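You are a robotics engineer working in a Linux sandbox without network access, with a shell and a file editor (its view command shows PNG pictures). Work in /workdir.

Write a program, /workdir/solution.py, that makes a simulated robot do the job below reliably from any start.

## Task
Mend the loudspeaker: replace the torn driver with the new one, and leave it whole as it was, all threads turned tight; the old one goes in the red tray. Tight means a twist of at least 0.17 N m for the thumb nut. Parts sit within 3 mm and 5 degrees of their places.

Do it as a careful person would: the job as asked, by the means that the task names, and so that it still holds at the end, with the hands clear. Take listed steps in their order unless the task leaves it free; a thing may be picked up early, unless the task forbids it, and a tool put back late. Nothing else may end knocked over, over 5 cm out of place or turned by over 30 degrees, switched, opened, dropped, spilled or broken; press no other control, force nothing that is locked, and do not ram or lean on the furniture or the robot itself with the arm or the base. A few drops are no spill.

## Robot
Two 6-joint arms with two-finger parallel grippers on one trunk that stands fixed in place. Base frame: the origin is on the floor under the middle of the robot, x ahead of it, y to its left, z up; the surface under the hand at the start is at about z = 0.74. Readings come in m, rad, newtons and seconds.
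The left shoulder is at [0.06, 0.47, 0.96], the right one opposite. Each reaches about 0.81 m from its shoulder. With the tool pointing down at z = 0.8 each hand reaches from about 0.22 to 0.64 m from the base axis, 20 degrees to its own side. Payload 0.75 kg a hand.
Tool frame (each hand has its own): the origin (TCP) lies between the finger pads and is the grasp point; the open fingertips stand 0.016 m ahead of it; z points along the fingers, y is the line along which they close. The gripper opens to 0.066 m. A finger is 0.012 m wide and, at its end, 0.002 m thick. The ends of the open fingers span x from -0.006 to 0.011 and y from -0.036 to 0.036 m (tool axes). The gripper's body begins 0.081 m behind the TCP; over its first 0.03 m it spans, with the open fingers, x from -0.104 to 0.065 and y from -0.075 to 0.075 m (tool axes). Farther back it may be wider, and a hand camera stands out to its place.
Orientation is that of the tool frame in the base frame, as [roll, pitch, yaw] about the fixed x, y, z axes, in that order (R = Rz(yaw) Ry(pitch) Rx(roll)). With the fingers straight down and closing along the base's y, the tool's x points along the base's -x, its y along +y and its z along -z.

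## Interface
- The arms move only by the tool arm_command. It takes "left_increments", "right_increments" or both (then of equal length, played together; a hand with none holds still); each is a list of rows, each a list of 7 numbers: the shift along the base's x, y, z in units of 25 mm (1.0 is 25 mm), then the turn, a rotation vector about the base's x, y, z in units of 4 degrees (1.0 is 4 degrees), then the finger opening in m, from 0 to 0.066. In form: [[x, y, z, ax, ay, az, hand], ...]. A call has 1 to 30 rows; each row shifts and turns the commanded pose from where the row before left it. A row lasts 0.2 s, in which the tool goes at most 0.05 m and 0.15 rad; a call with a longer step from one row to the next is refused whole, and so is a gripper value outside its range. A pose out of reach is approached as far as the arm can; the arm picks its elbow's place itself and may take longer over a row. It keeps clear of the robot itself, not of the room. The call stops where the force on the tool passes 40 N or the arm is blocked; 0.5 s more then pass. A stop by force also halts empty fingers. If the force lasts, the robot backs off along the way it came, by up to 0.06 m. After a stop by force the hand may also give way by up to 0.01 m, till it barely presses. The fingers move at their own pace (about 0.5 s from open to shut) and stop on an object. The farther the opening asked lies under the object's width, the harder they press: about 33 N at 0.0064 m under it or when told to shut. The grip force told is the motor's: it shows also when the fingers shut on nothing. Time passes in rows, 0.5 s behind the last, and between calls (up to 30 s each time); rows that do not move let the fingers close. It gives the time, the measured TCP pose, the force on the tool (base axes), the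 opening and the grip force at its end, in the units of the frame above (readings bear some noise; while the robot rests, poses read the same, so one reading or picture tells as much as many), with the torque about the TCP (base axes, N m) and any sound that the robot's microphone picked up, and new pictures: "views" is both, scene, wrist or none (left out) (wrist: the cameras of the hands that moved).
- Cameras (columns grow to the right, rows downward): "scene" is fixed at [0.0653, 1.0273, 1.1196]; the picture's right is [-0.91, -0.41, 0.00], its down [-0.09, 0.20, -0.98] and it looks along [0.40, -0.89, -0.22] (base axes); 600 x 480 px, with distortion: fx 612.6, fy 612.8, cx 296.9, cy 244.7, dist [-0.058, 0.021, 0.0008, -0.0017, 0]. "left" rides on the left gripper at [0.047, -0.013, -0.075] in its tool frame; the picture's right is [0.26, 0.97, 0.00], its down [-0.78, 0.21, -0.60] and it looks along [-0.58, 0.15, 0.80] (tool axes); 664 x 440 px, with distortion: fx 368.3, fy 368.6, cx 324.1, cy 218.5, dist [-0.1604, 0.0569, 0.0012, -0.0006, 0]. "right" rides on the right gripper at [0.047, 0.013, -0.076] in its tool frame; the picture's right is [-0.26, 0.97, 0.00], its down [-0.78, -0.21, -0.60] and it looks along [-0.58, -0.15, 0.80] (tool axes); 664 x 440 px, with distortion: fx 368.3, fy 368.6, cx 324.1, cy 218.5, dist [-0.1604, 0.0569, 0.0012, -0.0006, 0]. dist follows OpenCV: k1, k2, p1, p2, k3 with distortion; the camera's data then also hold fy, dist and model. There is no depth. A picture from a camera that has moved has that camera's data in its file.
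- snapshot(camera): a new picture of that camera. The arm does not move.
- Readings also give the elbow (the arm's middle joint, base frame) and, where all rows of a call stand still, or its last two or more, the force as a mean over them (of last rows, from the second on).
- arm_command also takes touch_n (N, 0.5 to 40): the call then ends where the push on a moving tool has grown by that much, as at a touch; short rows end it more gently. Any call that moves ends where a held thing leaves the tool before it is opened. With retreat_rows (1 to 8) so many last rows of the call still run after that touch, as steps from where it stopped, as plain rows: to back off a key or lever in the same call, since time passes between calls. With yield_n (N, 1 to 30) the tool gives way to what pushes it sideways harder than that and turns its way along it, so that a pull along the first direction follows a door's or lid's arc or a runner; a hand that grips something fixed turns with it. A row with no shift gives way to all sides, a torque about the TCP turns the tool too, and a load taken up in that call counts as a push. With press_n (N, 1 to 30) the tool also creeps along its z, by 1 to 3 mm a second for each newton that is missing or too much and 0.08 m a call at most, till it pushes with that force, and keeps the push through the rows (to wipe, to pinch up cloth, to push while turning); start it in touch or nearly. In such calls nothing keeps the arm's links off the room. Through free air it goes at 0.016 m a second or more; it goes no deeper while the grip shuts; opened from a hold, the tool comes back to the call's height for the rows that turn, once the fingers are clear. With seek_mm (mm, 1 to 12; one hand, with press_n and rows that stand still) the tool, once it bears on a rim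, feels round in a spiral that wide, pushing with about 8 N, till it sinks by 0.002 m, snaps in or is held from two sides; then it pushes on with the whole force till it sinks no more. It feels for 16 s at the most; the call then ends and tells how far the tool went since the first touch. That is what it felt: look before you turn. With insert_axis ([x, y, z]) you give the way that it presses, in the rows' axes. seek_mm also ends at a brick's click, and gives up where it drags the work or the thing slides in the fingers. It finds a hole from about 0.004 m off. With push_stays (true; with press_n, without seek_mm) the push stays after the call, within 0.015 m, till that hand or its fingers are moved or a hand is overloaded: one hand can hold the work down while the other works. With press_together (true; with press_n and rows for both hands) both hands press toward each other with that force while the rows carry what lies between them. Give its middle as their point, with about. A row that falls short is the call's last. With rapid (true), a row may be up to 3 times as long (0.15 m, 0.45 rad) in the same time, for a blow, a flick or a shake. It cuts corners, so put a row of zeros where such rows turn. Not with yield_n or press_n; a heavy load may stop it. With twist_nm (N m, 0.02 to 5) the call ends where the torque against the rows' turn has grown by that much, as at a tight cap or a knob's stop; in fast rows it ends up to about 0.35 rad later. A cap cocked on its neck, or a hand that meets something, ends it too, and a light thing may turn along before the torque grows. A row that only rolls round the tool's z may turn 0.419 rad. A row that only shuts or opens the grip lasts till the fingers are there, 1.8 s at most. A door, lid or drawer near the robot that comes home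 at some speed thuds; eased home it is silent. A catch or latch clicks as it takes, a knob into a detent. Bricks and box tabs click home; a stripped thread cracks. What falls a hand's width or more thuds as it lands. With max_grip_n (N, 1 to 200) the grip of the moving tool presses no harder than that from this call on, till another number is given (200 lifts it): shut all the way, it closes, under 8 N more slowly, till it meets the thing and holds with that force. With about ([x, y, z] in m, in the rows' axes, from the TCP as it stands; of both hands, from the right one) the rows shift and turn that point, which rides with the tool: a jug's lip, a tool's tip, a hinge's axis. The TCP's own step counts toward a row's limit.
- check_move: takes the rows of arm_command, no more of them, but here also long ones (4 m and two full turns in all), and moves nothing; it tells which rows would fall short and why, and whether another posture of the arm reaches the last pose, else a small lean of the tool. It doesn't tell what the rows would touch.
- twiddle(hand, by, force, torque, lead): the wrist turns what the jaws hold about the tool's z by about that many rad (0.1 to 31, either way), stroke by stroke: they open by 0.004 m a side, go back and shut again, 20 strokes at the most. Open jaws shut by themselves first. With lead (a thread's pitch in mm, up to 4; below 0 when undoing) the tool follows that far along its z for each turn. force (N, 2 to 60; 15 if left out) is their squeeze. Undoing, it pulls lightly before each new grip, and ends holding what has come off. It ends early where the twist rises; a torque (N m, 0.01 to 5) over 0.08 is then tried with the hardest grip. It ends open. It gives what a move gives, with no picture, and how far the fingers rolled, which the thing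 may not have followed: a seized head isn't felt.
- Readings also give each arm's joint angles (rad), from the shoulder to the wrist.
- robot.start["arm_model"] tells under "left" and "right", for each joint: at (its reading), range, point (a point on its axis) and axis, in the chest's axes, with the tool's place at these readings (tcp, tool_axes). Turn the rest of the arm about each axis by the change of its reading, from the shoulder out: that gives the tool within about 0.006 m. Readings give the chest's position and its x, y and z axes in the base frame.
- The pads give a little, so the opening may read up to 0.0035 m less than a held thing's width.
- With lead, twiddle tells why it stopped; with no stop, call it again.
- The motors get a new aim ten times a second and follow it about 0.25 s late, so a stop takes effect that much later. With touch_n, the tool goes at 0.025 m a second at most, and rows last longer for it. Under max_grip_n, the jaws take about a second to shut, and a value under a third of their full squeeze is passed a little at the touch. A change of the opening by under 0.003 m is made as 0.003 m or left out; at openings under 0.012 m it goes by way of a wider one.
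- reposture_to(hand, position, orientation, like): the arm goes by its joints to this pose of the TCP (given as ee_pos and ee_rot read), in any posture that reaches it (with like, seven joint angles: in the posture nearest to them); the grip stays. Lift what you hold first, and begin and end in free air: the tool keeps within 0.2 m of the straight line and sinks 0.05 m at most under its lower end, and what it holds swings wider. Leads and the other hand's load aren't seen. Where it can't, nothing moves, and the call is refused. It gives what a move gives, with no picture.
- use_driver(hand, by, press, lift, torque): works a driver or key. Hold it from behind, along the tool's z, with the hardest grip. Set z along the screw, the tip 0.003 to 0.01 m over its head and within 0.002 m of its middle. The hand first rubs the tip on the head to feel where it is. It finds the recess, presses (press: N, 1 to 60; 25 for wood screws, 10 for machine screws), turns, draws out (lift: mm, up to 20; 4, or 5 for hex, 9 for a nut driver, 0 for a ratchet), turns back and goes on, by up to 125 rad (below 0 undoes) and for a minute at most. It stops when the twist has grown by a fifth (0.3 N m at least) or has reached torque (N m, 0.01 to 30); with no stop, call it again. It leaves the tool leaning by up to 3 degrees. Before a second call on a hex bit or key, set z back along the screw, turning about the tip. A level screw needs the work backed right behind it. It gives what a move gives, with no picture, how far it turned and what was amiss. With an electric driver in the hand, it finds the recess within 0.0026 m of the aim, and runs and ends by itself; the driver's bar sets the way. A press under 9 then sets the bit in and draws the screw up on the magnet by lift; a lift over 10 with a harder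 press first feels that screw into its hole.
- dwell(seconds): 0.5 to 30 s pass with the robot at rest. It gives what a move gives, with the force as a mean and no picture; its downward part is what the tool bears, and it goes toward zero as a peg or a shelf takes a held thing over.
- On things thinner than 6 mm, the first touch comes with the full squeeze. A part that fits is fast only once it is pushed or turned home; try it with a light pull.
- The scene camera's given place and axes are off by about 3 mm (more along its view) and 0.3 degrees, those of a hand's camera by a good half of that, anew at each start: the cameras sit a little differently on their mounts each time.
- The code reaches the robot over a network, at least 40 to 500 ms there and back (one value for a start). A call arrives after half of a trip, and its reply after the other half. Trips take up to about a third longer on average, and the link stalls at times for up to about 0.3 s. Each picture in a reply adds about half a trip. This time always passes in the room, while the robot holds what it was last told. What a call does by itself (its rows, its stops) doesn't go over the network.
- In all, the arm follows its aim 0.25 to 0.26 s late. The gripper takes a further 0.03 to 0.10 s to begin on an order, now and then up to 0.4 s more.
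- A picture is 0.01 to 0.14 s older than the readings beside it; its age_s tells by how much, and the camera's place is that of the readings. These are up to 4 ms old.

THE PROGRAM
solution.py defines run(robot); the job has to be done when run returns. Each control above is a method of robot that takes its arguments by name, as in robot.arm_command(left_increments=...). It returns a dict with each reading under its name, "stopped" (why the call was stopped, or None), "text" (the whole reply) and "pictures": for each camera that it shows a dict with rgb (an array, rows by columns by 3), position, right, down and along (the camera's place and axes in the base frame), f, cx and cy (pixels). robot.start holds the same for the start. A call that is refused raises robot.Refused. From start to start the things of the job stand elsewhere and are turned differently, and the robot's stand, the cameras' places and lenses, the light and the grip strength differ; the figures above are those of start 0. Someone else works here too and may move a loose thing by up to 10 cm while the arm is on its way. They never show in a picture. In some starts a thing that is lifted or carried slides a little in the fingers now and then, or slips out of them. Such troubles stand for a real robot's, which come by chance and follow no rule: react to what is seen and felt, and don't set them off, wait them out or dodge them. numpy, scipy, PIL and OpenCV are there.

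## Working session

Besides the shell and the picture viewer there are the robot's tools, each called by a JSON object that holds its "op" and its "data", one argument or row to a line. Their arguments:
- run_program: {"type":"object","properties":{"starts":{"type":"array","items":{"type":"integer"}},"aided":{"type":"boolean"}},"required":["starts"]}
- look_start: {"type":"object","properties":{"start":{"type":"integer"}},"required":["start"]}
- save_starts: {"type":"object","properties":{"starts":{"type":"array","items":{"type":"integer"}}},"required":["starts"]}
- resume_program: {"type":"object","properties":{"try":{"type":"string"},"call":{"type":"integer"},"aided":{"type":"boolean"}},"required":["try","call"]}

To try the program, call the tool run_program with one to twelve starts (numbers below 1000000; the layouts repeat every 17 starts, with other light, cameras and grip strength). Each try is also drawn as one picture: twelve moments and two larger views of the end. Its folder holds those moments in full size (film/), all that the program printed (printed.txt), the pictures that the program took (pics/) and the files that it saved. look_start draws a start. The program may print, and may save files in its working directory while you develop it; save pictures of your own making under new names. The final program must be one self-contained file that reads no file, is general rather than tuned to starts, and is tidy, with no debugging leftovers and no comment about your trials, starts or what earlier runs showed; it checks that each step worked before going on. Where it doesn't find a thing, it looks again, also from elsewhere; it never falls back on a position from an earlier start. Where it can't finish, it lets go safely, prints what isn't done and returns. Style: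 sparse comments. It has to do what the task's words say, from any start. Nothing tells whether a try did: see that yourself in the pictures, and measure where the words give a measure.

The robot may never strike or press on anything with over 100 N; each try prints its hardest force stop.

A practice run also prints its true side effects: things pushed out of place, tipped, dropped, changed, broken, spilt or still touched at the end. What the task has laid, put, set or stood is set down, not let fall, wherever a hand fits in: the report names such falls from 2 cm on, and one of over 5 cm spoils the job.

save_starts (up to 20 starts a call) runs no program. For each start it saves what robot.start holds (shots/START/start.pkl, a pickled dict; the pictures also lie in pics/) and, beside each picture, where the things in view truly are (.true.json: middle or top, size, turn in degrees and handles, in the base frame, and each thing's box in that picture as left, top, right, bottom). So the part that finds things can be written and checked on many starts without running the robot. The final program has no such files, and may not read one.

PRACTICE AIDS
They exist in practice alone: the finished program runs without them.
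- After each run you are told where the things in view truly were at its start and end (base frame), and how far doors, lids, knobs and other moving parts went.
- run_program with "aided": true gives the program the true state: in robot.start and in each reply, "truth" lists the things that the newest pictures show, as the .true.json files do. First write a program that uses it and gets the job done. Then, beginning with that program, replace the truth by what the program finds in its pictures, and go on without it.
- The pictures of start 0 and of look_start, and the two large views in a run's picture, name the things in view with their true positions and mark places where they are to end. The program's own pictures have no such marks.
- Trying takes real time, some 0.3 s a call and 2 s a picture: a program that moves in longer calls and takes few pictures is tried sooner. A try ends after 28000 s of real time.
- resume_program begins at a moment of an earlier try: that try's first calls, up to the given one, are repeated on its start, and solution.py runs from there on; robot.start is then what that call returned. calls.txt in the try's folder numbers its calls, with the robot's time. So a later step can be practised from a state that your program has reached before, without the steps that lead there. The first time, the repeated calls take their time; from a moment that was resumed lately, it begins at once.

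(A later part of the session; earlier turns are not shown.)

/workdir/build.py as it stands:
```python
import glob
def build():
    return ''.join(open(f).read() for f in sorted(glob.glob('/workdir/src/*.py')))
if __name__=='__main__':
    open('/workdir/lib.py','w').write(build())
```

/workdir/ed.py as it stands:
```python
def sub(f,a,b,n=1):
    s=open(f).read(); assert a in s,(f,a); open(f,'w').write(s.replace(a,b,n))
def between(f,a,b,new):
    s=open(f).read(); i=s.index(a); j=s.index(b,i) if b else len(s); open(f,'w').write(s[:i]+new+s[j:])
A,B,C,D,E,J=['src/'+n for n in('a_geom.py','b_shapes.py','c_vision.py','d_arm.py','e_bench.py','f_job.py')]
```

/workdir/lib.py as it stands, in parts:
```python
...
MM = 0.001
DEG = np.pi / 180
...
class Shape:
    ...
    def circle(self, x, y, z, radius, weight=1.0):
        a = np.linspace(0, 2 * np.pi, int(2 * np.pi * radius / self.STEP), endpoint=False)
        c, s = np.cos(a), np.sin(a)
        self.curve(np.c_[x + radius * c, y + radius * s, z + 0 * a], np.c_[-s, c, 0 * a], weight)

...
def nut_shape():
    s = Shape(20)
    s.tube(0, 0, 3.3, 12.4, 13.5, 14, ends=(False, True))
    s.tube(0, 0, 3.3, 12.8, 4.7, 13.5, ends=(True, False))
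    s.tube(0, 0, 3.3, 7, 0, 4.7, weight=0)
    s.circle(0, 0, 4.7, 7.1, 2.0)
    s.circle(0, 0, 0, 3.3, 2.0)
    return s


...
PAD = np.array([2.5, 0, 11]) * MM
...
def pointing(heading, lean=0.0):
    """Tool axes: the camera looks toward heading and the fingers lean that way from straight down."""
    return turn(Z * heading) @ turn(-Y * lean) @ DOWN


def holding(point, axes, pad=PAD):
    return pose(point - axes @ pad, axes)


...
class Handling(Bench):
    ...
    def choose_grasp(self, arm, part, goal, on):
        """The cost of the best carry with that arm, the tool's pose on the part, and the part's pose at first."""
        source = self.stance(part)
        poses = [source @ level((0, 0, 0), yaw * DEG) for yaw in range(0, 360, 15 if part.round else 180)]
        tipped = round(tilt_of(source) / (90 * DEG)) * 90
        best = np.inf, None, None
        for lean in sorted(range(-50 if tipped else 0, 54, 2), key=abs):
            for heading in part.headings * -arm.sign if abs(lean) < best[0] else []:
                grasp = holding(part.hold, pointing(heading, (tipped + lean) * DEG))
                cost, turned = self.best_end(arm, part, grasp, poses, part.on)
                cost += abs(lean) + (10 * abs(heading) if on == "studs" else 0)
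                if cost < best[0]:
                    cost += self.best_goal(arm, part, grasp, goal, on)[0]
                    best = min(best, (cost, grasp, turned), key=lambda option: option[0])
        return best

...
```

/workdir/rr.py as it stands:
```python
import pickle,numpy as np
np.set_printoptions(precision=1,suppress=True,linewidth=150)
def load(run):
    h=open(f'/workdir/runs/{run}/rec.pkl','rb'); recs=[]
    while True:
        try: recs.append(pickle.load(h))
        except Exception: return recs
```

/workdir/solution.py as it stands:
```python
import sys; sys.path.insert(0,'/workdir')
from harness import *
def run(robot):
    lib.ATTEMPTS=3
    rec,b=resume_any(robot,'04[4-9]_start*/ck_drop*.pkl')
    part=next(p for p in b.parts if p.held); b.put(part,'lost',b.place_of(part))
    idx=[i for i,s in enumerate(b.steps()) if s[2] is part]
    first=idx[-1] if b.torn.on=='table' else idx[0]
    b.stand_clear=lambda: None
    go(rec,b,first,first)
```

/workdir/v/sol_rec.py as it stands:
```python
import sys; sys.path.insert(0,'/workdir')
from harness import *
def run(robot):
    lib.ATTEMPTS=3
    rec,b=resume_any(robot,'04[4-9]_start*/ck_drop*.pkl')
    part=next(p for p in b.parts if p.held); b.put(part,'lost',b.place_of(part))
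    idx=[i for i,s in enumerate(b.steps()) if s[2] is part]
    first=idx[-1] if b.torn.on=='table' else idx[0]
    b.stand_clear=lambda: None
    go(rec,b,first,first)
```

```bash
cd /workdir && sed -i "s/    b.stand_clear=lambda: None/    lib.Job.stand_clear=lambda s: None/" v/sol_rec.py && cp v/sol_rec.py solution.py && cut -c1-210 runs/045_start48/log.txt | head -50
```

```text
resume /workdir/runs/044_start48/ck_drop94.pkl
===== 0 take_off_nut left nut
  #95 t251 arm_ l n3 d[ 0.6 -1.3  8.9] r1  -> [427.5  34.7 930.7] F[ 1.9 -2.4 -0.7] T[0.0, 0.07, 0.04] w36.8 g0
  look #96 l 1.9s cab 0.68/373 jump [ 0.01  0.04 -0.11 |   0.45   0.17   0.29] ls:0.67/22 gg:0.77/583 td:0.77/367 rt:0.53/46
  #97 t252 repo l n1 d[0 0 0] r0  -> [427.1  34.9 931.5] F[-1.   1.8  0. ] T[-0.07, -0.06, 0.01] w36.8 g0
  #98 t254 arm_ l n5 d[-16.2  13.    3.2] r16  -> [409.6  48.  933.3] F[-3.6  4.4 -0.3] T[-0.03, -0.06, 0.0] w65.8 g0
      miss [-0.  -0.2 -0.2] [ 0.2 -0.  -0.1] dq [   9.   79. -166.   54.  287.  212.] lag [  1.  -6. -16.   1.   4.   4.] slack 40 load 0.86
  look #99 l 2.2s cab 0.63/355 jump [ 0.04 -0.02 -0.05 |   0.15  -0.36   0.34] rn:0.76/69 ls:0.55/22 rs:0.79/8 gg:0.77/994 td:0.76/436 rt:0.57/140
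    seek #99 left nut 0.56 25 [-0.98 -2.28  0.01 | 454.82  42.49 845.99] tilt 2 moved [-0.98 -2.28  0.01 |   1.84  -1.74  -4.11]
    seek #99 left nut 0.57 25 [-1.04 -2.25 -0.00 | 454.83  42.47 845.97] tilt 2 moved [-1.04 -2.25 -0.00 |   2.47  -0.39  -4.13]
    seek #99 left nut 0.56 25 [-1.03 -2.27  0.01 | 454.82  42.47 845.98] tilt 2 moved [-1.03 -2.27  0.01 |   2.38  -1.54  -4.11]
    seek #99 left nut 0.50 16 [-52.36  9.16 144.05 | 456.78  41.63 854.01] tilt 39 moved [-3.86 -15.74 -0.01 |   3.34  -0.80  -1.99]
    seek #99 left nut 0.52 20 [-53.22 11.31 150.94 | 456.98  41.68 853.62] tilt 39 moved [ 1.52 -15.98 -0.02 |   4.12   0.73  -1.54]
    seek #99 left nut 0.51 18 [-53.14 10.52 151.32 | 457.15  41.75 853.35] tilt 39 moved [ 0.91 -16.19 -0.01 |   4.65  -0.25  -1.27]
    seek #99 left nut 0.49 12 [23.02 116.27 -13.76 | 450.79  44.18 859.51] tilt 118 moved [ 2.00 -6.97  1.28 |   3.52  -0.01  10.27]
    seek #99 left nut 0.48 12 [22.97 116.41 -14.25 | 450.91  44.18 859.37] tilt 118 moved [ 2.35 -6.87  1.03 |   4.20  -0.45   9.55]
    seek #99 left nut 0.73 50 [ 0.02 179.44 -0.51 | 456.12  41.95 861.55] tilt 179 moved [ 0.33 -0.56  0.01 |  -1.93  -0.19   2.55]
    seek #99 left nut 0.73 50 [ 0.02 179.44 -0.60 | 456.13  41.94 861.53] tilt 179 moved [ 0.39 -0.56  0.01 |  -2.25   0.12   2.57]
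  #100 t268 arm_ l n3 d[30.2  5.9 -1.5] r6  -> [441.3  55.1 925.4] F[ 3.5 -2.2  0.4] T[0.02, 0.05, -0.01] w65.8 g0
      miss [ 1.4 -3.2  5.2] [-0.2 -0.6 -0.1] dq [  49.    3.   25.   -7. -106.    6.] lag [ -3. -20. -11.   1.   1.   2.] slack 42 load 0.86
  look #101 l 2.4s cab 0.68/425 jump [ 0.06  0.06  0.06 |   0.01   0.24  -0.25] ls:0.61/25 gg:0.77/699 td:0.74/299 rt:0.59/26
    seek #101 left nut 0.53 25 [-0.28 -1.13  0.02 | 454.60  42.69 846.15] tilt 1 moved [-0.28 -1.13  0.02 |   1.54  -0.79  -3.95]
    seek #101 left nut 0.53 25 [-0.25 -1.01  0.01 | 454.58  42.69 846.16] tilt 1 moved [-0.25 -1.01  0.01 |   1.73  -0.82  -3.94]
    seek #101 left nut 0.57 23 [-0.45 -1.69  0.00 | 454.83  42.56 845.87] tilt 2 moved [-0.45 -1.69  0.00 |  -8.33   1.55  -4.24]
    seek #101 left nut 0.47 10 [-40.02 19.57 132.87 | 455.47  40.50 853.63] tilt 35 moved [ 4.05 -20.39  0.10 |   4.42   1.34  -1.13]
    seek #101 left nut 0.47 10 [-39.65 17.48 133.88 | 455.78  40.75 853.05] tilt 34 moved [ 2.46 -21.35  0.06 |   4.85   0.95  -1.51]
    seek #101 left nut 0.42 6 [-48.28  5.44 138.20 | 457.41  42.92 854.42] tilt 37 moved [-9.65 -18.86 -0.07 |   3.79  -1.69  -0.65]
    seek #101 left nut 0.48 15 [41.86 116.22 -21.24 | 451.36  45.14 859.88] tilt 122 moved [-1.73 -2.76  0.52 |   3.43   0.24   9.77]
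    seek #101 left nut 0.41 10 [76.61 116.07 -25.82 | 450.48  47.66 864.11] tilt 136 moved [-6.26 11.59 -0.04 |   5.25  -0.39  -0.21]
    seek #101 left nut 0.74 63 [ 0.00 179.10 -0.48 | 455.77  41.58 861.24] tilt 179 moved [ 0.31 -0.90  0.00 |  -1.06  -0.37   2.87]
    seek #101 left nut 0.74 63 [ 0.01 179.10 -0.50 | 455.77  41.57 861.23] tilt 179 moved [ 0.32 -0.90  0.00 |  -1.30  -0.41   2.87]
    seek #101 left nut 0.74 61 [ 0.01 179.01 -0.57 | 455.88  41.50 860.98] tilt 179 moved [ 0.36 -0.99  0.01 |   5.31   1.80   3.12]
    seek #101 left nut 0.45 -20 [ 8.50 179.32 10.41 | 451.26  45.23 873.01] tilt 173 moved [-6.64 -0.18  5.42 |  -6.65  -5.98  21.09]
    seek #101 left nut 0.60 -0 [26.91 -176.86 -3.19 | 448.78  47.24 877.69] tilt 178 moved [-2.05  1.09 -17.30 |  -9.88  -6.33  16.41]
RECOVER left nut astray [ 0.00 179.10 -0.48 | 455.77  41.58 861.24] tilt 179
     TRUTH thumb nut [0.452, 0.041, 0.857] -150.0 180
     TRUTH thumb nut [0.46, -0.105, 0.888] -99.0 0
     TRUTH loudspeaker cabinet [0.47, -0.039, 0.816] -99.0 0
PRINT Trying again, as the left nut is out of reach
  #102 t285 arm_ l n3 d[ 0.9  1.3 -1.1] r0  -> [440.7  54.9 925.7] F[ 1.7 -1.3  0.2] T[0.0, 0.03, 0.02] w36.8 g0
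  look #103 l 2.4s cab 0.68/392 jump [-0.02 -0.04 -0.00 |  -0.06  -0.33   0.12] ls:0.59/25 gg:0.78/421 td:0.80/240 rt:0.59/24
  #104 t286 arm_ l n3 d[-9.1 -1.3 15.9] r1  -> [432.5  56.3 930.6] F[ 1.5 -1.  -1.3] T[-0.04, -0.06, 0.0] w65.8 g0
      miss [ 1.  -0.2  1.4] [-0.1 -0.  -0. ] dq [-8. -7. -6.  3. 41. -8.] lag [ -2. -28. -27.   4.  11.  -3.] slack 42 load 0.86
  look #105 l 2.0s cab 0.67/399 jump [-0.01 -0.08  0.01 |   0.34   0.05   0.16] rn:0.65/11 ls:0.55/24 gg:0.77/765 td:0.75/327 rt:0.58/72
    seek #105 left nut 0.42 8 [-24.70 92.66 22.63 | 666.08 232.04 754.17] tilt 95 moved [ 0.14  5.04  0.01 |  -1.29  -1.13  -0.49]
    seek #105 left nut 0.43 8 [-76.18 108.11 38.20 | 663.38 230.35 756.23] tilt 127 moved [-0.63  2.25 -0.01 |   1.62   2.26   1.25]
    seek #105 left nut 0.53 22 [-1.45 -1.78  0.01 | 454.76  42.44 846.06] tilt 2 moved [-1.45 -1.78  0.01 |   2.21  -0.75  -4.03]
    seek #105 left nut 0.54 17 [-1.96 -1.93  0.02 | 454.94  42.19 845.69] tilt 3 moved [-1.96 -1.93  0.02 |  -8.24   1.58  -4.40]
    seek #105 left nut 0.48 11 [-41.52 13.08 135.71 | 456.18  41.30 852.95] tilt 34 moved [-1.65 -21.40 -0.01 |   5.00  -0.25  -1.46]
    seek #105 left nut 0.49 13 [-41.46 14.36 135.15 | 456.08  41.09 853.01] tilt 34 moved [-0.60 -21.05  0.01 |   4.88   0.05  -1.51]
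```

```bash
cd /workdir && python3 - <<'E'
from ed import *
sub(B,"    s.circle(0, 0, 4.7, 7.1, 2.0)\n    s.circle(0, 0, 0, 3.3, 2.0)\n","    for z, radius in (4.7, 12.3), (4.7, 7.1), (0, 3.3):\n        s.circle(0, 0, z, radius, 2.0)\n")
sub(J,"grasp = holding(part.hold, pointing(heading, (tipped + lean) * DEG))","grasp = holding(part.hold, pointing(heading, (tipped + lean) * DEG), pad)")
sub(J,"        best = np.inf, None, None\n","        pad = PAD + Z * 2 * MM * (tipped == 180)\n        best = np.inf, None, None\n")
E
python3 build.py; OMP_NUM_THREADS=1 python3 t46.py 0 8 11
```

```text
044_start48 #96 left nut True astray 14s  truth [-31.  74.   7.]t180 [ -1. -69.  38.]t0
     0.67 89 [-28.  76.   6.] t179
     0.67 89 [-28.  76.   6.] t179
     0.63 58 [-41.  78.  25.] t180
     0.62 58 [-41.  78.  24.] t179
044_start48 #99 left nut True astray 13s  truth [-31.  74.   7.]t180 [ -2. -69.  38.]t0
     0.70 85 [-29.  76.   7.] t179
     0.67 56 [-41.  80.  25.] t180
     0.67 54 [-40.  79.  25.] t180
     0.52 42 [-33.  77.  12.] t141
044_start55 #531 left nut True astray 8s  truth [-25.  71.   7.]t0 [ -0. -63.  38.]t0
     0.52 51 [-23.  68.  12.] t179
     0.52 50 [-24.  68.  12.] t179
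     0.50 46 [-23.  66.  13.] t131
     0.50 46 [-23.  66.  14.] t130
044_start47 #470 right nut True astray 30s  truth [-55.  65.   7.]t0 [-38. -70.   7.]t0
     0.53 57 [-36. -66.  11.] t176
     0.52 49 [-36. -65.  13.] t147
     0.53 43 [-38. -70.  25.] t178
     0.58 37 [-36. -66.   9.] t2
```

{"op": "resume_program", "data": {
  "try": "044_start48",
  "call": 94,
  "aided": true
}}

```text
start 48: the program ran to its end; ended at 434 s after 62 calls; force stops 0; side effects: none; picture: runs/046_start48/film.png
truly, at the start (base frame, m): new driver middle [0.414, -0.267, 0.774], turned -119.0 degrees; spacer sleeve middle [0.46, 0.017, 0.865], turned -90.0 degrees; spacer sleeve middle [0.46, -0.117, 0.865], turned -90.0 degrees; speaker guard middle [0.46, -0.05, 0.885], turned -90.0 degrees; thumb nut middle [0.46, 0.017, 0.888], turned -90.0 degrees; thumb nut middle [0.46, -0.117, 0.888], turned -90.0 degrees; torn driver middle [0.46, -0.05, 0.836], turned -90.0 degrees; red tray top [0.416, 0.228, 0.745], turned -99.0 degrees; loudspeaker cabinet middle [0.46, -0.05, 0.816], turned -90.0 degrees; red tray middle [0.416, 0.228, 0.754], turned -99.0 degrees
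truly, at the end (base frame, m): new driver middle [0.414, -0.267, 0.774], turned -119.0 degrees; spacer sleeve middle [0.48, 0.027, 0.865], turned -99.0 degrees; spacer sleeve middle [0.46, -0.105, 0.865], turned -99.0 degrees; speaker guard middle [0.47, -0.039, 0.885], turned -99.0 degrees; thumb nut middle [0.428, 0.037, 0.857], turned 72.0 degrees; thumb nut middle [0.46, -0.105, 0.888], turned -99.0 degrees; torn driver middle [0.47, -0.039, 0.836], turned -99.0 degrees; red tray top [0.416, 0.228, 0.745], turned -99.0 degrees; loudspeaker cabinet middle [0.47, -0.039, 0.816], turned -99.0 degrees; red tray middle [0.416, 0.228, 0.754], turned -99.0 degrees; valve tray middle [0.425, 0.145, 0.579], turned -90.0 degrees; fittings tray middle [0.425, -0.15, 0.578], turned -90.0 degrees; loudspeaker leaflet middle [0.677, 0.368, 0.873], turned -90.0 degrees
Trying again, as the left arm fell short: out of reach
DONE
```

```bash
cd /workdir && grep -v "seek\|corr \|      miss" runs/046_start48/log.txt | cut -c1-200
```

```text
resume /workdir/runs/044_start48/ck_drop94.pkl
===== 0 take_off_nut left nut
  #95 t251 arm_ l n3 d[ 0.6 -1.3  8.9] r1  -> [427.9  34.2 932.4] F[ 2.3 -2.8 -0.5] T[-0.07, 0.0, 0.04] w36.8 g0
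  look #96 l 2.2s cab 0.66/364 jump [-0.05  0.01 -0.05 |   0.54   0.17   0.44] ls:0.65/22 gg:0.77/625 td:0.79/367 rt:0.55/34
  #97 t252 repo l n1 d[0 0 0] r0  -> [427.6  34.6 932.7] F[-1.2  1.3  0.3] T[0.0, -0.08, -0.01] w36.8 g0
  #98 t254 arm_ l n5 d[-16.2  13.    3.2] r16  -> [409.8  48.8 932.9] F[-2.3  2.8 -0.8] T[0.01, -0.07, 0.01] w65.8 g0
  look #99 l 2.0s cab 0.63/352 jump [ 0.06 -0.04 -0.02 |   0.18  -0.12   0.33] rn:0.77/69 ls:0.49/22 rs:0.78/8 gg:0.77/993 td:0.76/435 rt:0.56/140
  #100 t265 arm_ l n3 d[31.6  3.  -1.6] r5  -> [441.7  53.9 931.2] F[-3.6  3.9 -1.2] T[0.04, 0.08, 0.05] w65.8 g0
  look #101 l 2.3s cab 0.67/426 jump [-0.03 -0.02 -0.02 |   0.01  -0.20   0.25] ls:0.53/25 gg:0.76/702 td:0.76/301 rt:0.60/20
--- grasp left nut left cost 98 lean 134 rel -0 heading 165 gap 2.1 slack 149 load 0.76 3.0s
--- grasp left nut right cost 119 lean 130 rel -0 heading 180 gap -0.1 slack 44 load 0.93 0.8s
--- grasp left nut left cost 98 lean 134 rel -0 heading 165 gap 2.1 slack 149 load 0.76 3.0s
--- grasp left nut right cost 119 lean 130 rel -0 heading 180 gap -0.1 slack 44 load 0.93 0.8s
  #102 t290 arm_ l n30 d[-1.4 -2.1 60.9] r100  -> [443.4  46.6 979.3] F[ 2.3 -5.  -0.5] T[0.05, 0.06, 0.03] w40.8 g0
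  #103 t294 arm_ l n15 d[-0.2 -2.5  6.9] r52  -> [443.   43.5 987.2] F[ 2.1 -4.2 -0.3] T[0.01, 0.05, 0.05] w40.8 g0
  look #104 l 2.3s cab 0.70/340 jump [-0.12 -0.03  0.05 |   0.16  -0.92   0.41] ln:0.60/199 rn:0.69/74 ls:0.40/10 gg:0.73/692 td:0.72/321
  #105 t296 arm_ l n5 d[   1.7   -1.  -100.1] r1  -> [442.5  43.3 903.7] F[ 0.2 -0.1  2. ] T[0.01, 0.05, 0.08] w40.8 g0
  look #106 l 2.3s cab 0.68/299 jump [-0.24 -0.02 -0.16 |  -0.47  -1.20   1.07] ln:0.59/319 rn:0.80/32 ls:0.52/21 rs:0.60/7 gg:0.73/1099 td:0.74/456
    sink from [  0.6   0.9 -37. ]
  #107 t299 arm_ l n5 d[  1.7  -0.1 -29.2] r1  -> [442.2  44.  872.9] F[-1.   1.3  0.7] T[0.04, -0.02, 0.04] w36.8 g0
  #108 t300 arm_ l n1 d[ 1.1  0.5 -5.6] r0  -> [444.2  43.3 868.8] F[-0.1 -1.1  0.9] T[0.02, 0.03, 0.1] w36.8 g0
  #109 t301 arm_ l n1 d[-0.2  0.3 -2.4] r0  -> [444.6  43.6 866.8] F[ 0.1 -0.2  1.4] T[0.08, -0.01, 0.06] w36.8 g0
    sink True [-1.1  0.6 -0.1]
  #110 t302 arm_ l n3 d[ 0.5 -4.1  8.9] r1  -> [444.2  43.7 866.3] F[-0.2  0.6  0.2] T[0.03, 0.04, 0.0] w23.2 g33
  #111 t305 arm_ l n9 d[ -2.7   3.1 132.7] r1  -> [443.1  43.9 984.6] F[ 0.9 -0.9 -1.4] T[-0.04, -0.04, -0.03] w23.2 g33
  look #112 l 2.3s cab 0.71/237 jump [ 0.06  0.01  0.10 |   0.08   0.12  -0.15] ln:0.55/414 rn:0.71/74 gg:0.75/489 td:0.74/197 
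      held left nut [ 0.17 134.87 -0.14 |   7.55  -0.04   7.68] in cab [179.66 -9.81  1.95 | -29.13  76.01 134.00]
  #113 t313 arm_ l n30 d[-11.1  -1.2   5.4] r107  -> [431.5  38.7 998.8] F[ 2.7 -2.9 -2. ] T[-0.01, 0.02, -0.05] w23.2 g33
  #114 t317 arm_ l n16 d[-5.4 -1.2 -3.4] r57  -> [ 425.9   39.7 1008.6] F[-0.1 -0.8  1.7] T[0.06, 0.01, 0.04] w23.2 g33
  look #115 l 2.6s cab 0.00/0 jump [ 0.00 -0.00 -0.00 |   0.00  -0.00   0.00] ln:0.59/400 
      held left nut [ 0.26 133.96 -0.30 |   7.01   0.10   8.80] in cab [20.94 51.55 -41.23 | -52.14  67.45 146.47]
  #116 t319 arm_ l n6 d[   2.1   -0.1 -121.5] r1  -> [426.3  39.6 882.6] F[-1.1  1.2  1.5] T[0.07, 0.02, 0.02] w23.2 g33
    sink from [  0.2  -0.6 -13.4]
  #117 t321 arm_ l n3 d[ 3.2 -3.8 -8.3] r1  -> [427.3  38.1 874.2] F[-1.4  1.7  1. ] T[0.07, 0.04, -0.02] w23.2 g33
  #118 t322 arm_ l n1 d[-0.7  0.8 -7.4] r1  -> [427.1  37.7 871.3] F[-2.5  2.2  2.9] T[-0.04, -0.01, 0.04] w23.2 g33
  #119 t323 arm_ l n1 d[-0.4  0.5 -4.2] r0  -> [428.1  37.3 870.9] F[-3.   3.7  6.6] T[0.01, 0.0, -0.04] w23.2 g33
  #120 t324 arm_ l n1 d[-2.9  3.1 -4.8] r1  -> [428.   37.3 870.9] F[ 1.5 -3.1  4.5] T[-0.03, -0.01, 0.02] w23.2 g33
  #121 t324 arm_ l n1 d[-2.1  2.2 -3.4] r1  -> [427.3  38.  871.2] F[ 2.9 -3.8  7.9] T[-0.18, -0.13, 0.04] w23.2 g34
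    sink False [-0.9  1.2 -2.2]
  #122 t326 arm_ l n3 d[ 3.1 -8.3 18.2] r3  -> [426.5  37.  871.3] F[-0.4  0.7  0.8] T[0.03, -0.01, -0.02] w37.2 g0
  #123 t328 arm_ l n7 d[-1.4  1.6 54.8] r0  -> [427.5  37.7 918. ] F[ 2.3 -2.5 -3.1] T[-0.07, 0.0, 0.01] w37.2 g0
  #124 t330 arm_ l n4 d[-0.3  0.4 14.1] r0  -> [427.3  37.6 932.6] F[ 2.2 -2.7 -2.5] T[-0.04, -0.06, 0.0] w37.2 g0
  #125 t331 repo l n1 d[0 0 0] r0  -> [426.5  37.5 932.6] F[ 0.7 -2.6 -2.7] T[-0.05, -0.01, 0.04] w37.2 g0
  #126 t338 arm_ l n30 d[-8.1  2.4 38.3] r63  -> [419.2  41.5 981.5] F[-3.9  1.1 -0.4] T[-0.05, -0.01, 0.09] w66.0 g0
  #127 t344 arm_ l n29 d[ -7.8   6.1 -49. ] r80  -> [410.2  46.9 919.1] F[ 4.1 -5.6 -0.3] T[0.04, 0.08, -0.03] w66.0 g0
  look #128 l 2.8s cab 0.61/367 jump [ 0.03  0.00 -0.11 |  -0.20  -0.18   0.21] rn:0.74/74 ls:0.53/23 rs:0.75/7 gg:0.76/1014 td:0.74/489 rt:0.52/148
  #129 t357 arm_ l n3 d[ 0.6 -0.7 15.2] r0  -> [410.   47.6 933.7] F[-0.6  0.9 -1.1] T[-0.07, -0.02, 0.0] w66.0 g0
  #130 t358 arm_ l n3 d[ 5.3  3.5 -0.9] r1  -> [414.8  48.8 932.9] F[ 4.1 -4.2 -0.1] T[0.04, 0.06, 0.0] w66.0 g0
  look #131 l 2.1s cab 0.61/349 jump [ 0.08  0.03  0.06 |   0.13   0.29   0.07] rn:0.76/72 ls:0.53/22 rs:0.75/7 gg:0.76/955 td:0.76/429 rt:0.52/116
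--- grasp left nut left cost 64 lean 136 rel -0 heading -33 gap 6.1 slack 55 load 0.87 2.3s
--- grasp left nut right cost 94 lean 116 rel -0 heading -53 gap 0.7 slack 51 load 0.90 1.6s
--- grasp left nut left cost 64 lean 136 rel -0 heading -33 gap 6.1 slack 55 load 0.87 2.1s
--- grasp left nut right cost 94 lean 116 rel -0 heading -53 gap 0.7 slack 51 load 0.90 1.6s
  #132 t381 arm_ l n5 d[12.9 -8.4 48.7] r17  -> [428.9  40.3 995.1] F[-4.8  4.9 -2.5] T[-0.01, -0.04, -0.04] w41.0 g0
  look #133 l 3.0s cab 0.73/325 jump [ 0.08  0.13  0.06 |  -0.02   1.01  -0.20] ln:0.55/222 ls:0.57/13 gg:0.74/709 td:0.76/350
  #134 t383 arm_ l n30 d[-15.5  20.5  57. ] r202  -> [ 426.2   42.1 1010.3] F[-3.6  2.4 -0.2] T[-0.01, 0.0, 0.03] w41.0 g0 left hand out of reach, approached as far as the arm can: row 2 (row 2: the a
RECOVER left nut astray [38.35 139.75 -11.41 | 424.69  44.23 873.77] tilt 144
     TRUTH thumb nut [0.427, 0.04, 0.857] 81.0 0
     TRUTH thumb nut [0.46, -0.105, 0.888] -99.0 0
     TRUTH loudspeaker cabinet [0.47, -0.039, 0.816] -99.0 0
PRINT Trying again, as the left arm fell short: out of reach
  #135 t384 arm_ l n3 d[-0.2 -0.7  9.1] r1  -> [ 426.4   41.6 1017.9] F[-1.7  1.8 -0.5] T[-0.04, -0.03, -0.01] w37.0 g0
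  look #136 l 1.8s cab 0.71/327 jump [ 0.05  0.10  0.10 |   0.08   0.80  -0.22] ls:0.49/11 gg:0.74/654 td:0.74/326
  #137 t386 repo l n1 d[0 0 0] r0  -> [ 426.7   41.3 1002. ] F[ 2.8 -3.6  0.1] T[0.03, 0.04, -0.03] w37.0 g0
  #138 t388 arm_ l n5 d[-18.6  10.5 -70.2] r17  -> [407.4  54.6 932.8] F[ 5.  -5.4  0.1] T[0.05, 0.08, 0.03] w66.0 g0
  look #139 l 2.2s cab 0.64/337 jump [ 0.10 -0.01 -0.13 |  -0.57  -0.35  -0.08] rn:0.76/68 ls:0.50/21 rs:0.75/8 gg:0.77/963 td:0.77/438 rt:0.55/167
  #140 t402 arm_ l n3 d[ 12.8  -5.7 -12.2] r1  -> [416.9  49.5 934.8] F[-4.2  4.4 -1.1] T[0.02, -0.06, 0.0] w66.0 g0
  look #141 l 2.9s cab 0.61/350 jump [ 0.02  0.03 -0.01 |   0.09  -0.03  -0.05] rn:0.76/61 ls:0.52/21 rs:0.76/8 gg:0.76/924 td:0.77/414 rt:0.57/108
RECOVER left nut astray [-1.22 -1.72  0.01 | 429.37  42.16 850.57] tilt 2
     TRUTH thumb nut [0.427, 0.04, 0.857] 81.0 0
     TRUTH thumb nut [0.46, -0.105, 0.888] -99.0 0
     TRUTH loudspeaker cabinet [0.47, -0.039, 0.816] -99.0 0
--- grasp left nut left cost 61 lean 2 rel -0 heading -45 gap 3.0 slack 35 load 0.91 2.6s
--- grasp left nut right cost 108 lean 24 rel -0 heading 30 gap 1.2 slack 42 load 0.92 1.2s
  #142 t416 arm_ l n3 d[10.3 -9.8 -5.5] r5  -> [428.6  39.6 928.9] F[-3.3  4.2  0.2] T[0.0, -0.03, 0.01] w41.0 g0
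  look #143 l 2.2s cab 0.69/431 jump [-0.04  0.06 -0.06 |  -0.31   0.01   0.21] ln:0.67/135 ls:0.56/18 gg:0.78/663 td:0.78/258 rt:0.54/117
    sink from [ -0.2  -0.5 -58.7]
  #144 t419 arm_ l n7 d[ -0.6  -0.3 -53.4] r0  -> [428.5  37.9 879.4] F[ 0.1 -0.9  2. ] T[0.01, 0.1, -0.01] w37.0 g0
  #145 t420 arm_ l n1 d[-0.4  0.4 -4.2] r0  -> [428.2  38.2 875. ] F[-0.1 -0.5  1.7] T[0.05, 0.01, -0.01] w37.0 g0
  #146 t421 arm_ l n1 d[-0.3  0.4 -3.5] r0  -> [426.8  39.8 868. ] F[-3.   3.6 -0.3] T[-0.05, -0.02, -0.01] w37.0 g0
    sink True [ 2.  -1.1  1.9]
  #147 t422 arm_ l n1 d[ 4.4 -2.9 19.9] r3  -> [428.6  38.2 870.7] F[ 3.8 -3.8  0.3] T[0.0, 0.05, 0.03] w37.0 g0
  #148 t423 arm_ l n3 d[ -2.4   0.2 -10.7] r1  -> [428.8  38.5 871. ] F[-0.2  0.6 -0. ] T[-0.04, 0.0, 0.01] w23.6 g33
  #149 t425 arm_ l n5 d[-0.8  1.  71.5] r1  -> [427.6  40.3 928.3] F[ 0.5 -1.5 -1.9] T[-0.03, -0.07, 0.04] w23.6 g33
  look #150 l 2.2s cab 0.69/388 jump [ 0.03  0.01 -0.00 |   0.09   0.45  -0.21] ln:0.69/182 gg:0.79/318 td:0.84/117 rt:0.56/125 
      held left nut [-0.09  2.15  0.06 |   3.18   0.17  20.13] in cab [ 0.41  0.30 -36.30 | -55.00  72.50  57.66]
  #151 t428 arm_ l n4 d[ -1.1  -3.7 -15.6] r9  -> [428.4  36.5 931.5] F[-4.2  5.3 -1.3] T[-0.03, -0.05, -0.01] w23.6 g33
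  look #152 l 2.0s cab 0.66/353 jump [-0.08  0.02 -0.05 |  -0.15   0.31   0.49] ln:0.68/181 gg:0.80/385 td:0.78/108 rt:0.56/37 
      held left nut [-0.31  2.17  0.07 |   3.19   0.25  20.17] in cab [ 0.42  0.23 -45.02 | -53.19  68.79  60.38]
    sink from [  0.9  -1.9 -60.4]
  #153 t430 arm_ l n7 d[  0.4  -0.1 -61.6] r1  -> [429.3  34.4 870.7] F[ 0.8 -1.3  0.6] T[0.07, -0.01, -0.01] w23.6 g33
    sink True [ 0.2 -0.5  0.1]
  #154 t432 arm_ l n3 d[ 2.2 -1.1  6.1] r1  -> [430.   33.6 873.7] F[-3.8  3.8 -0.6] T[-0.08, -0.02, 0.01] w36.8 g0
  #155 t434 arm_ l n7 d[-0.3  0.4 74.9] r2  -> [430.1  34.2 931.1] F[ 1.3 -0.5 -1. ] T[-0.06, 0.0, -0.02] w36.8 g0
  look #156 l 2.1s cab 0.66/335 jump [ 0.01  0.03 -0.08 |  -0.11   0.36   0.11] ln:0.65/132 ls:0.59/13 gg:0.78/700 td:0.76/277 rt:0.50/25
     TRUTH thumb nut [0.428, 0.037, 0.857] 72.0 0
     TRUTH thumb nut [0.46, -0.105, 0.888] -99.0 0
     TRUTH loudspeaker cabinet [0.47, -0.039, 0.816] -99.0 0
=== CHECKPOINT 0 at call 156, wall 366 {'arm_command': 241, 'snapshot': 32, 'reposture_to': 5}
PRINT DONE
```

```bash
cd /workdir && python3 - <<'E'
from ed import *
sub(B,"    for z, radius in (4.7, 12.3), (4.7, 7.1), (0, 3.3):\n        s.circle(0, 0, z, radius, 2.0)\n","    s.circle(0, 0, 4.7, 7.1, 2.0)\n    s.circle(0, 0, 0, 3.3, 2.0)\n")
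sub(J,"Z * 2 * MM * (tipped == 180)","Z * 3 * MM * (tipped == 180)")
E
python3 build.py; grep "#134" runs/046_start48/log.txt | cut -c100-700; grep -A3 "#133" runs/046_start48/log.txt | cut -c1-200 | head; grep -B1 -A1 "#132 t" runs/046_start48/log.txt | cut -c1-200; grep -n "^129\|^60 " runs/044_start49/calls.txt runs/044_start56/calls.txt
```

```text
01, 0.0, 0.03] w41.0 g0 left hand out of reach, approached as far as the arm can: row 2 (row 2: the arm is stretched; short by 0.004 m and 0.052 rad)
  look #133 l 3.0s cab 0.73/325 jump [ 0.08  0.13  0.06 |  -0.02   1.01  -0.20] ln:0.55/222 ls:0.57/13 gg:0.74/709 td:0.76/350
  #134 t383 arm_ l n30 d[-15.5  20.5  57. ] r202  -> [ 426.2   42.1 1010.3] F[-3.6  2.4 -0.2] T[-0.01, 0.0, 0.03] w41.0 g0 left hand out of reach, approached as far as the arm can: row 2 (row 2: the a
RECOVER left nut astray [38.35 139.75 -11.41 | 424.69  44.23 873.77] tilt 144
     TRUTH thumb nut [0.427, 0.04, 0.857] 81.0 0
--- grasp left nut right cost 94 lean 116 rel -0 heading -53 gap 0.7 slack 51 load 0.90 1.6s
  #132 t381 arm_ l n5 d[12.9 -8.4 48.7] r17  -> [428.9  40.3 995.1] F[-4.8  4.9 -2.5] T[-0.01, -0.04, -0.04] w41.0 g0
      miss [ 0.3 -0.4  0.2] [ 0.3 -0.3  0. ] dq [  14.   34. -265.   12.  166. -272.] lag [  2. -11.  -8.  -2.  -4.  -6.] slack 17 load 0.87
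runs/044_start49/calls.txt:60:60 154.9 s snapshot
runs/044_start49/calls.txt:129:129 366.9 s snapshot
runs/044_start56/calls.txt:60:60 176.5 s snapshot
```

{"op": "resume_program", "data": {
  "try": "044_start49",
  "call": 129,
  "aided": true
}}

```text
start 49: the program ran to its end; ended at 554 s after 61 calls; force stops 0; side effects: none; picture: runs/047_start49/film.png
truly, at the start (base frame, m): new driver middle [0.425, -0.195, 0.774], turned -17.0 degrees; spacer sleeve middle [0.46, 0.117, 0.865], turned -90.0 degrees; spacer sleeve middle [0.46, -0.017, 0.865], turned -90.0 degrees; speaker guard middle [0.46, 0.05, 0.885], turned -90.0 degrees; thumb nut middle [0.46, 0.117, 0.888], turned -90.0 degrees; thumb nut middle [0.46, -0.017, 0.888], turned -90.0 degrees; torn driver middle [0.46, 0.05, 0.836], turned -90.0 degrees; red tray top [0.409, 0.359, 0.745], turned -76.0 degrees; loudspeaker cabinet middle [0.46, 0.05, 0.816], turned -90.0 degrees; red tray middle [0.409, 0.359, 0.754], turned -76.0 degrees; preamp valve middle [0.348, 0.245, 0.608], turned -102.0 degrees; preamp valve middle [0.348, 0.165, 0.608], turned -82.0 degrees; preamp valve middle [0.348, 0.325, 0.608], turned -81.0 degrees; lamp jewel middle [0.348, -0.13, 0.585], turned -90.0 degrees; fuse cap middle [0.348, -0.05, 0.587], turned -90.0 degrees
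truly, at the end (base frame, m): new driver middle [0.426, -0.197, 0.774], turned -13.0 degrees; spacer sleeve middle [0.464, 0.116, 0.865], turned -91.0 degrees; spacer sleeve middle [0.459, -0.018, 0.865], turned -92.0 degrees; speaker guard middle [0.462, 0.049, 0.885], turned -92.0 degrees; thumb nut middle [0.411, 0.115, 0.857], turned -93.0 degrees; thumb nut middle [0.407, -0.019, 0.857], turned -72.0 degrees; torn driver middle [0.461, 0.049, 0.836], turned -92.0 degrees; red tray top [0.409, 0.359, 0.745], turned -76.0 degrees; loudspeaker cabinet middle [0.462, 0.05, 0.816], turned -92.0 degrees; red tray middle [0.409, 0.359, 0.754], turned -76.0 degrees; fuse cap middle [0.348, -0.05, 0.587], turned -90.0 degrees; fittings tray middle [0.425, -0.05, 0.578], turned -90.0 degrees; lamp jewel middle [0.348, -0.13, 0.585], turned -90.0 degrees; preamp valve middle [0.348, 0.165, 0.608], turned -82.0 degrees; preamp valve middle [0.348, 0.245, 0.608], turned -102.0 degrees; preamp valve middle [0.348, 0.325, 0.608], turned -81.0 degrees
DONE
```

{"op": "resume_program", "data": {
  "try": "044_start56",
  "call": 60,
  "aided": true
}}

```text
start 56: the program ran to its end; ended at 559 s after 94 calls; force stops 0; side effects: none; picture: runs/048_start56/film.png
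truly, at the start (base frame, m): new driver middle [0.397, -0.36, 0.774], turned -41.0 degrees; spacer sleeve middle [0.41, 0.017, 0.865], turned -90.0 degrees; spacer sleeve middle [0.41, -0.117, 0.865], turned -90.0 degrees; speaker guard middle [0.41, -0.05, 0.885], turned -90.0 degrees; thumb nut middle [0.41, 0.017, 0.888], turned -90.0 degrees; thumb nut middle [0.41, -0.117, 0.888], turned -90.0 degrees; torn driver middle [0.41, -0.05, 0.836], turned -90.0 degrees; red tray top [0.376, 0.216, 0.745], turned -79.0 degrees; loudspeaker cabinet middle [0.41, -0.05, 0.816], turned -90.0 degrees; red tray middle [0.376, 0.216, 0.754], turned -79.0 degrees; loudspeaker leaflet middle [0.636, 0.334, 0.873], turned -83.0 degrees
truly, at the end (base frame, m): new driver middle [0.397, -0.36, 0.774], turned -41.0 degrees; spacer sleeve middle [0.418, 0.021, 0.865], turned -93.0 degrees; spacer sleeve middle [0.41, -0.113, 0.865], turned -93.0 degrees; speaker guard middle [0.414, -0.046, 0.885], turned -93.0 degrees; thumb nut middle [0.479, 0.294, 0.753], turned -70.0 degrees; thumb nut middle [0.41, -0.113, 0.888], turned -93.0 degrees; torn driver middle [0.414, -0.046, 0.836], turned -93.0 degrees; red tray top [0.376, 0.216, 0.745], turned -79.0 degrees; loudspeaker leaflet middle [0.636, 0.334, 0.873], turned -83.0 degrees; red tray middle [0.376, 0.216, 0.754], turned -79.0 degrees; loudspeaker cabinet middle [0.414, -0.046, 0.816], turned -93.0 degrees
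Trying again, as the left nut is not to be found
Trying again, as the left nut is not to be found
DONE
```

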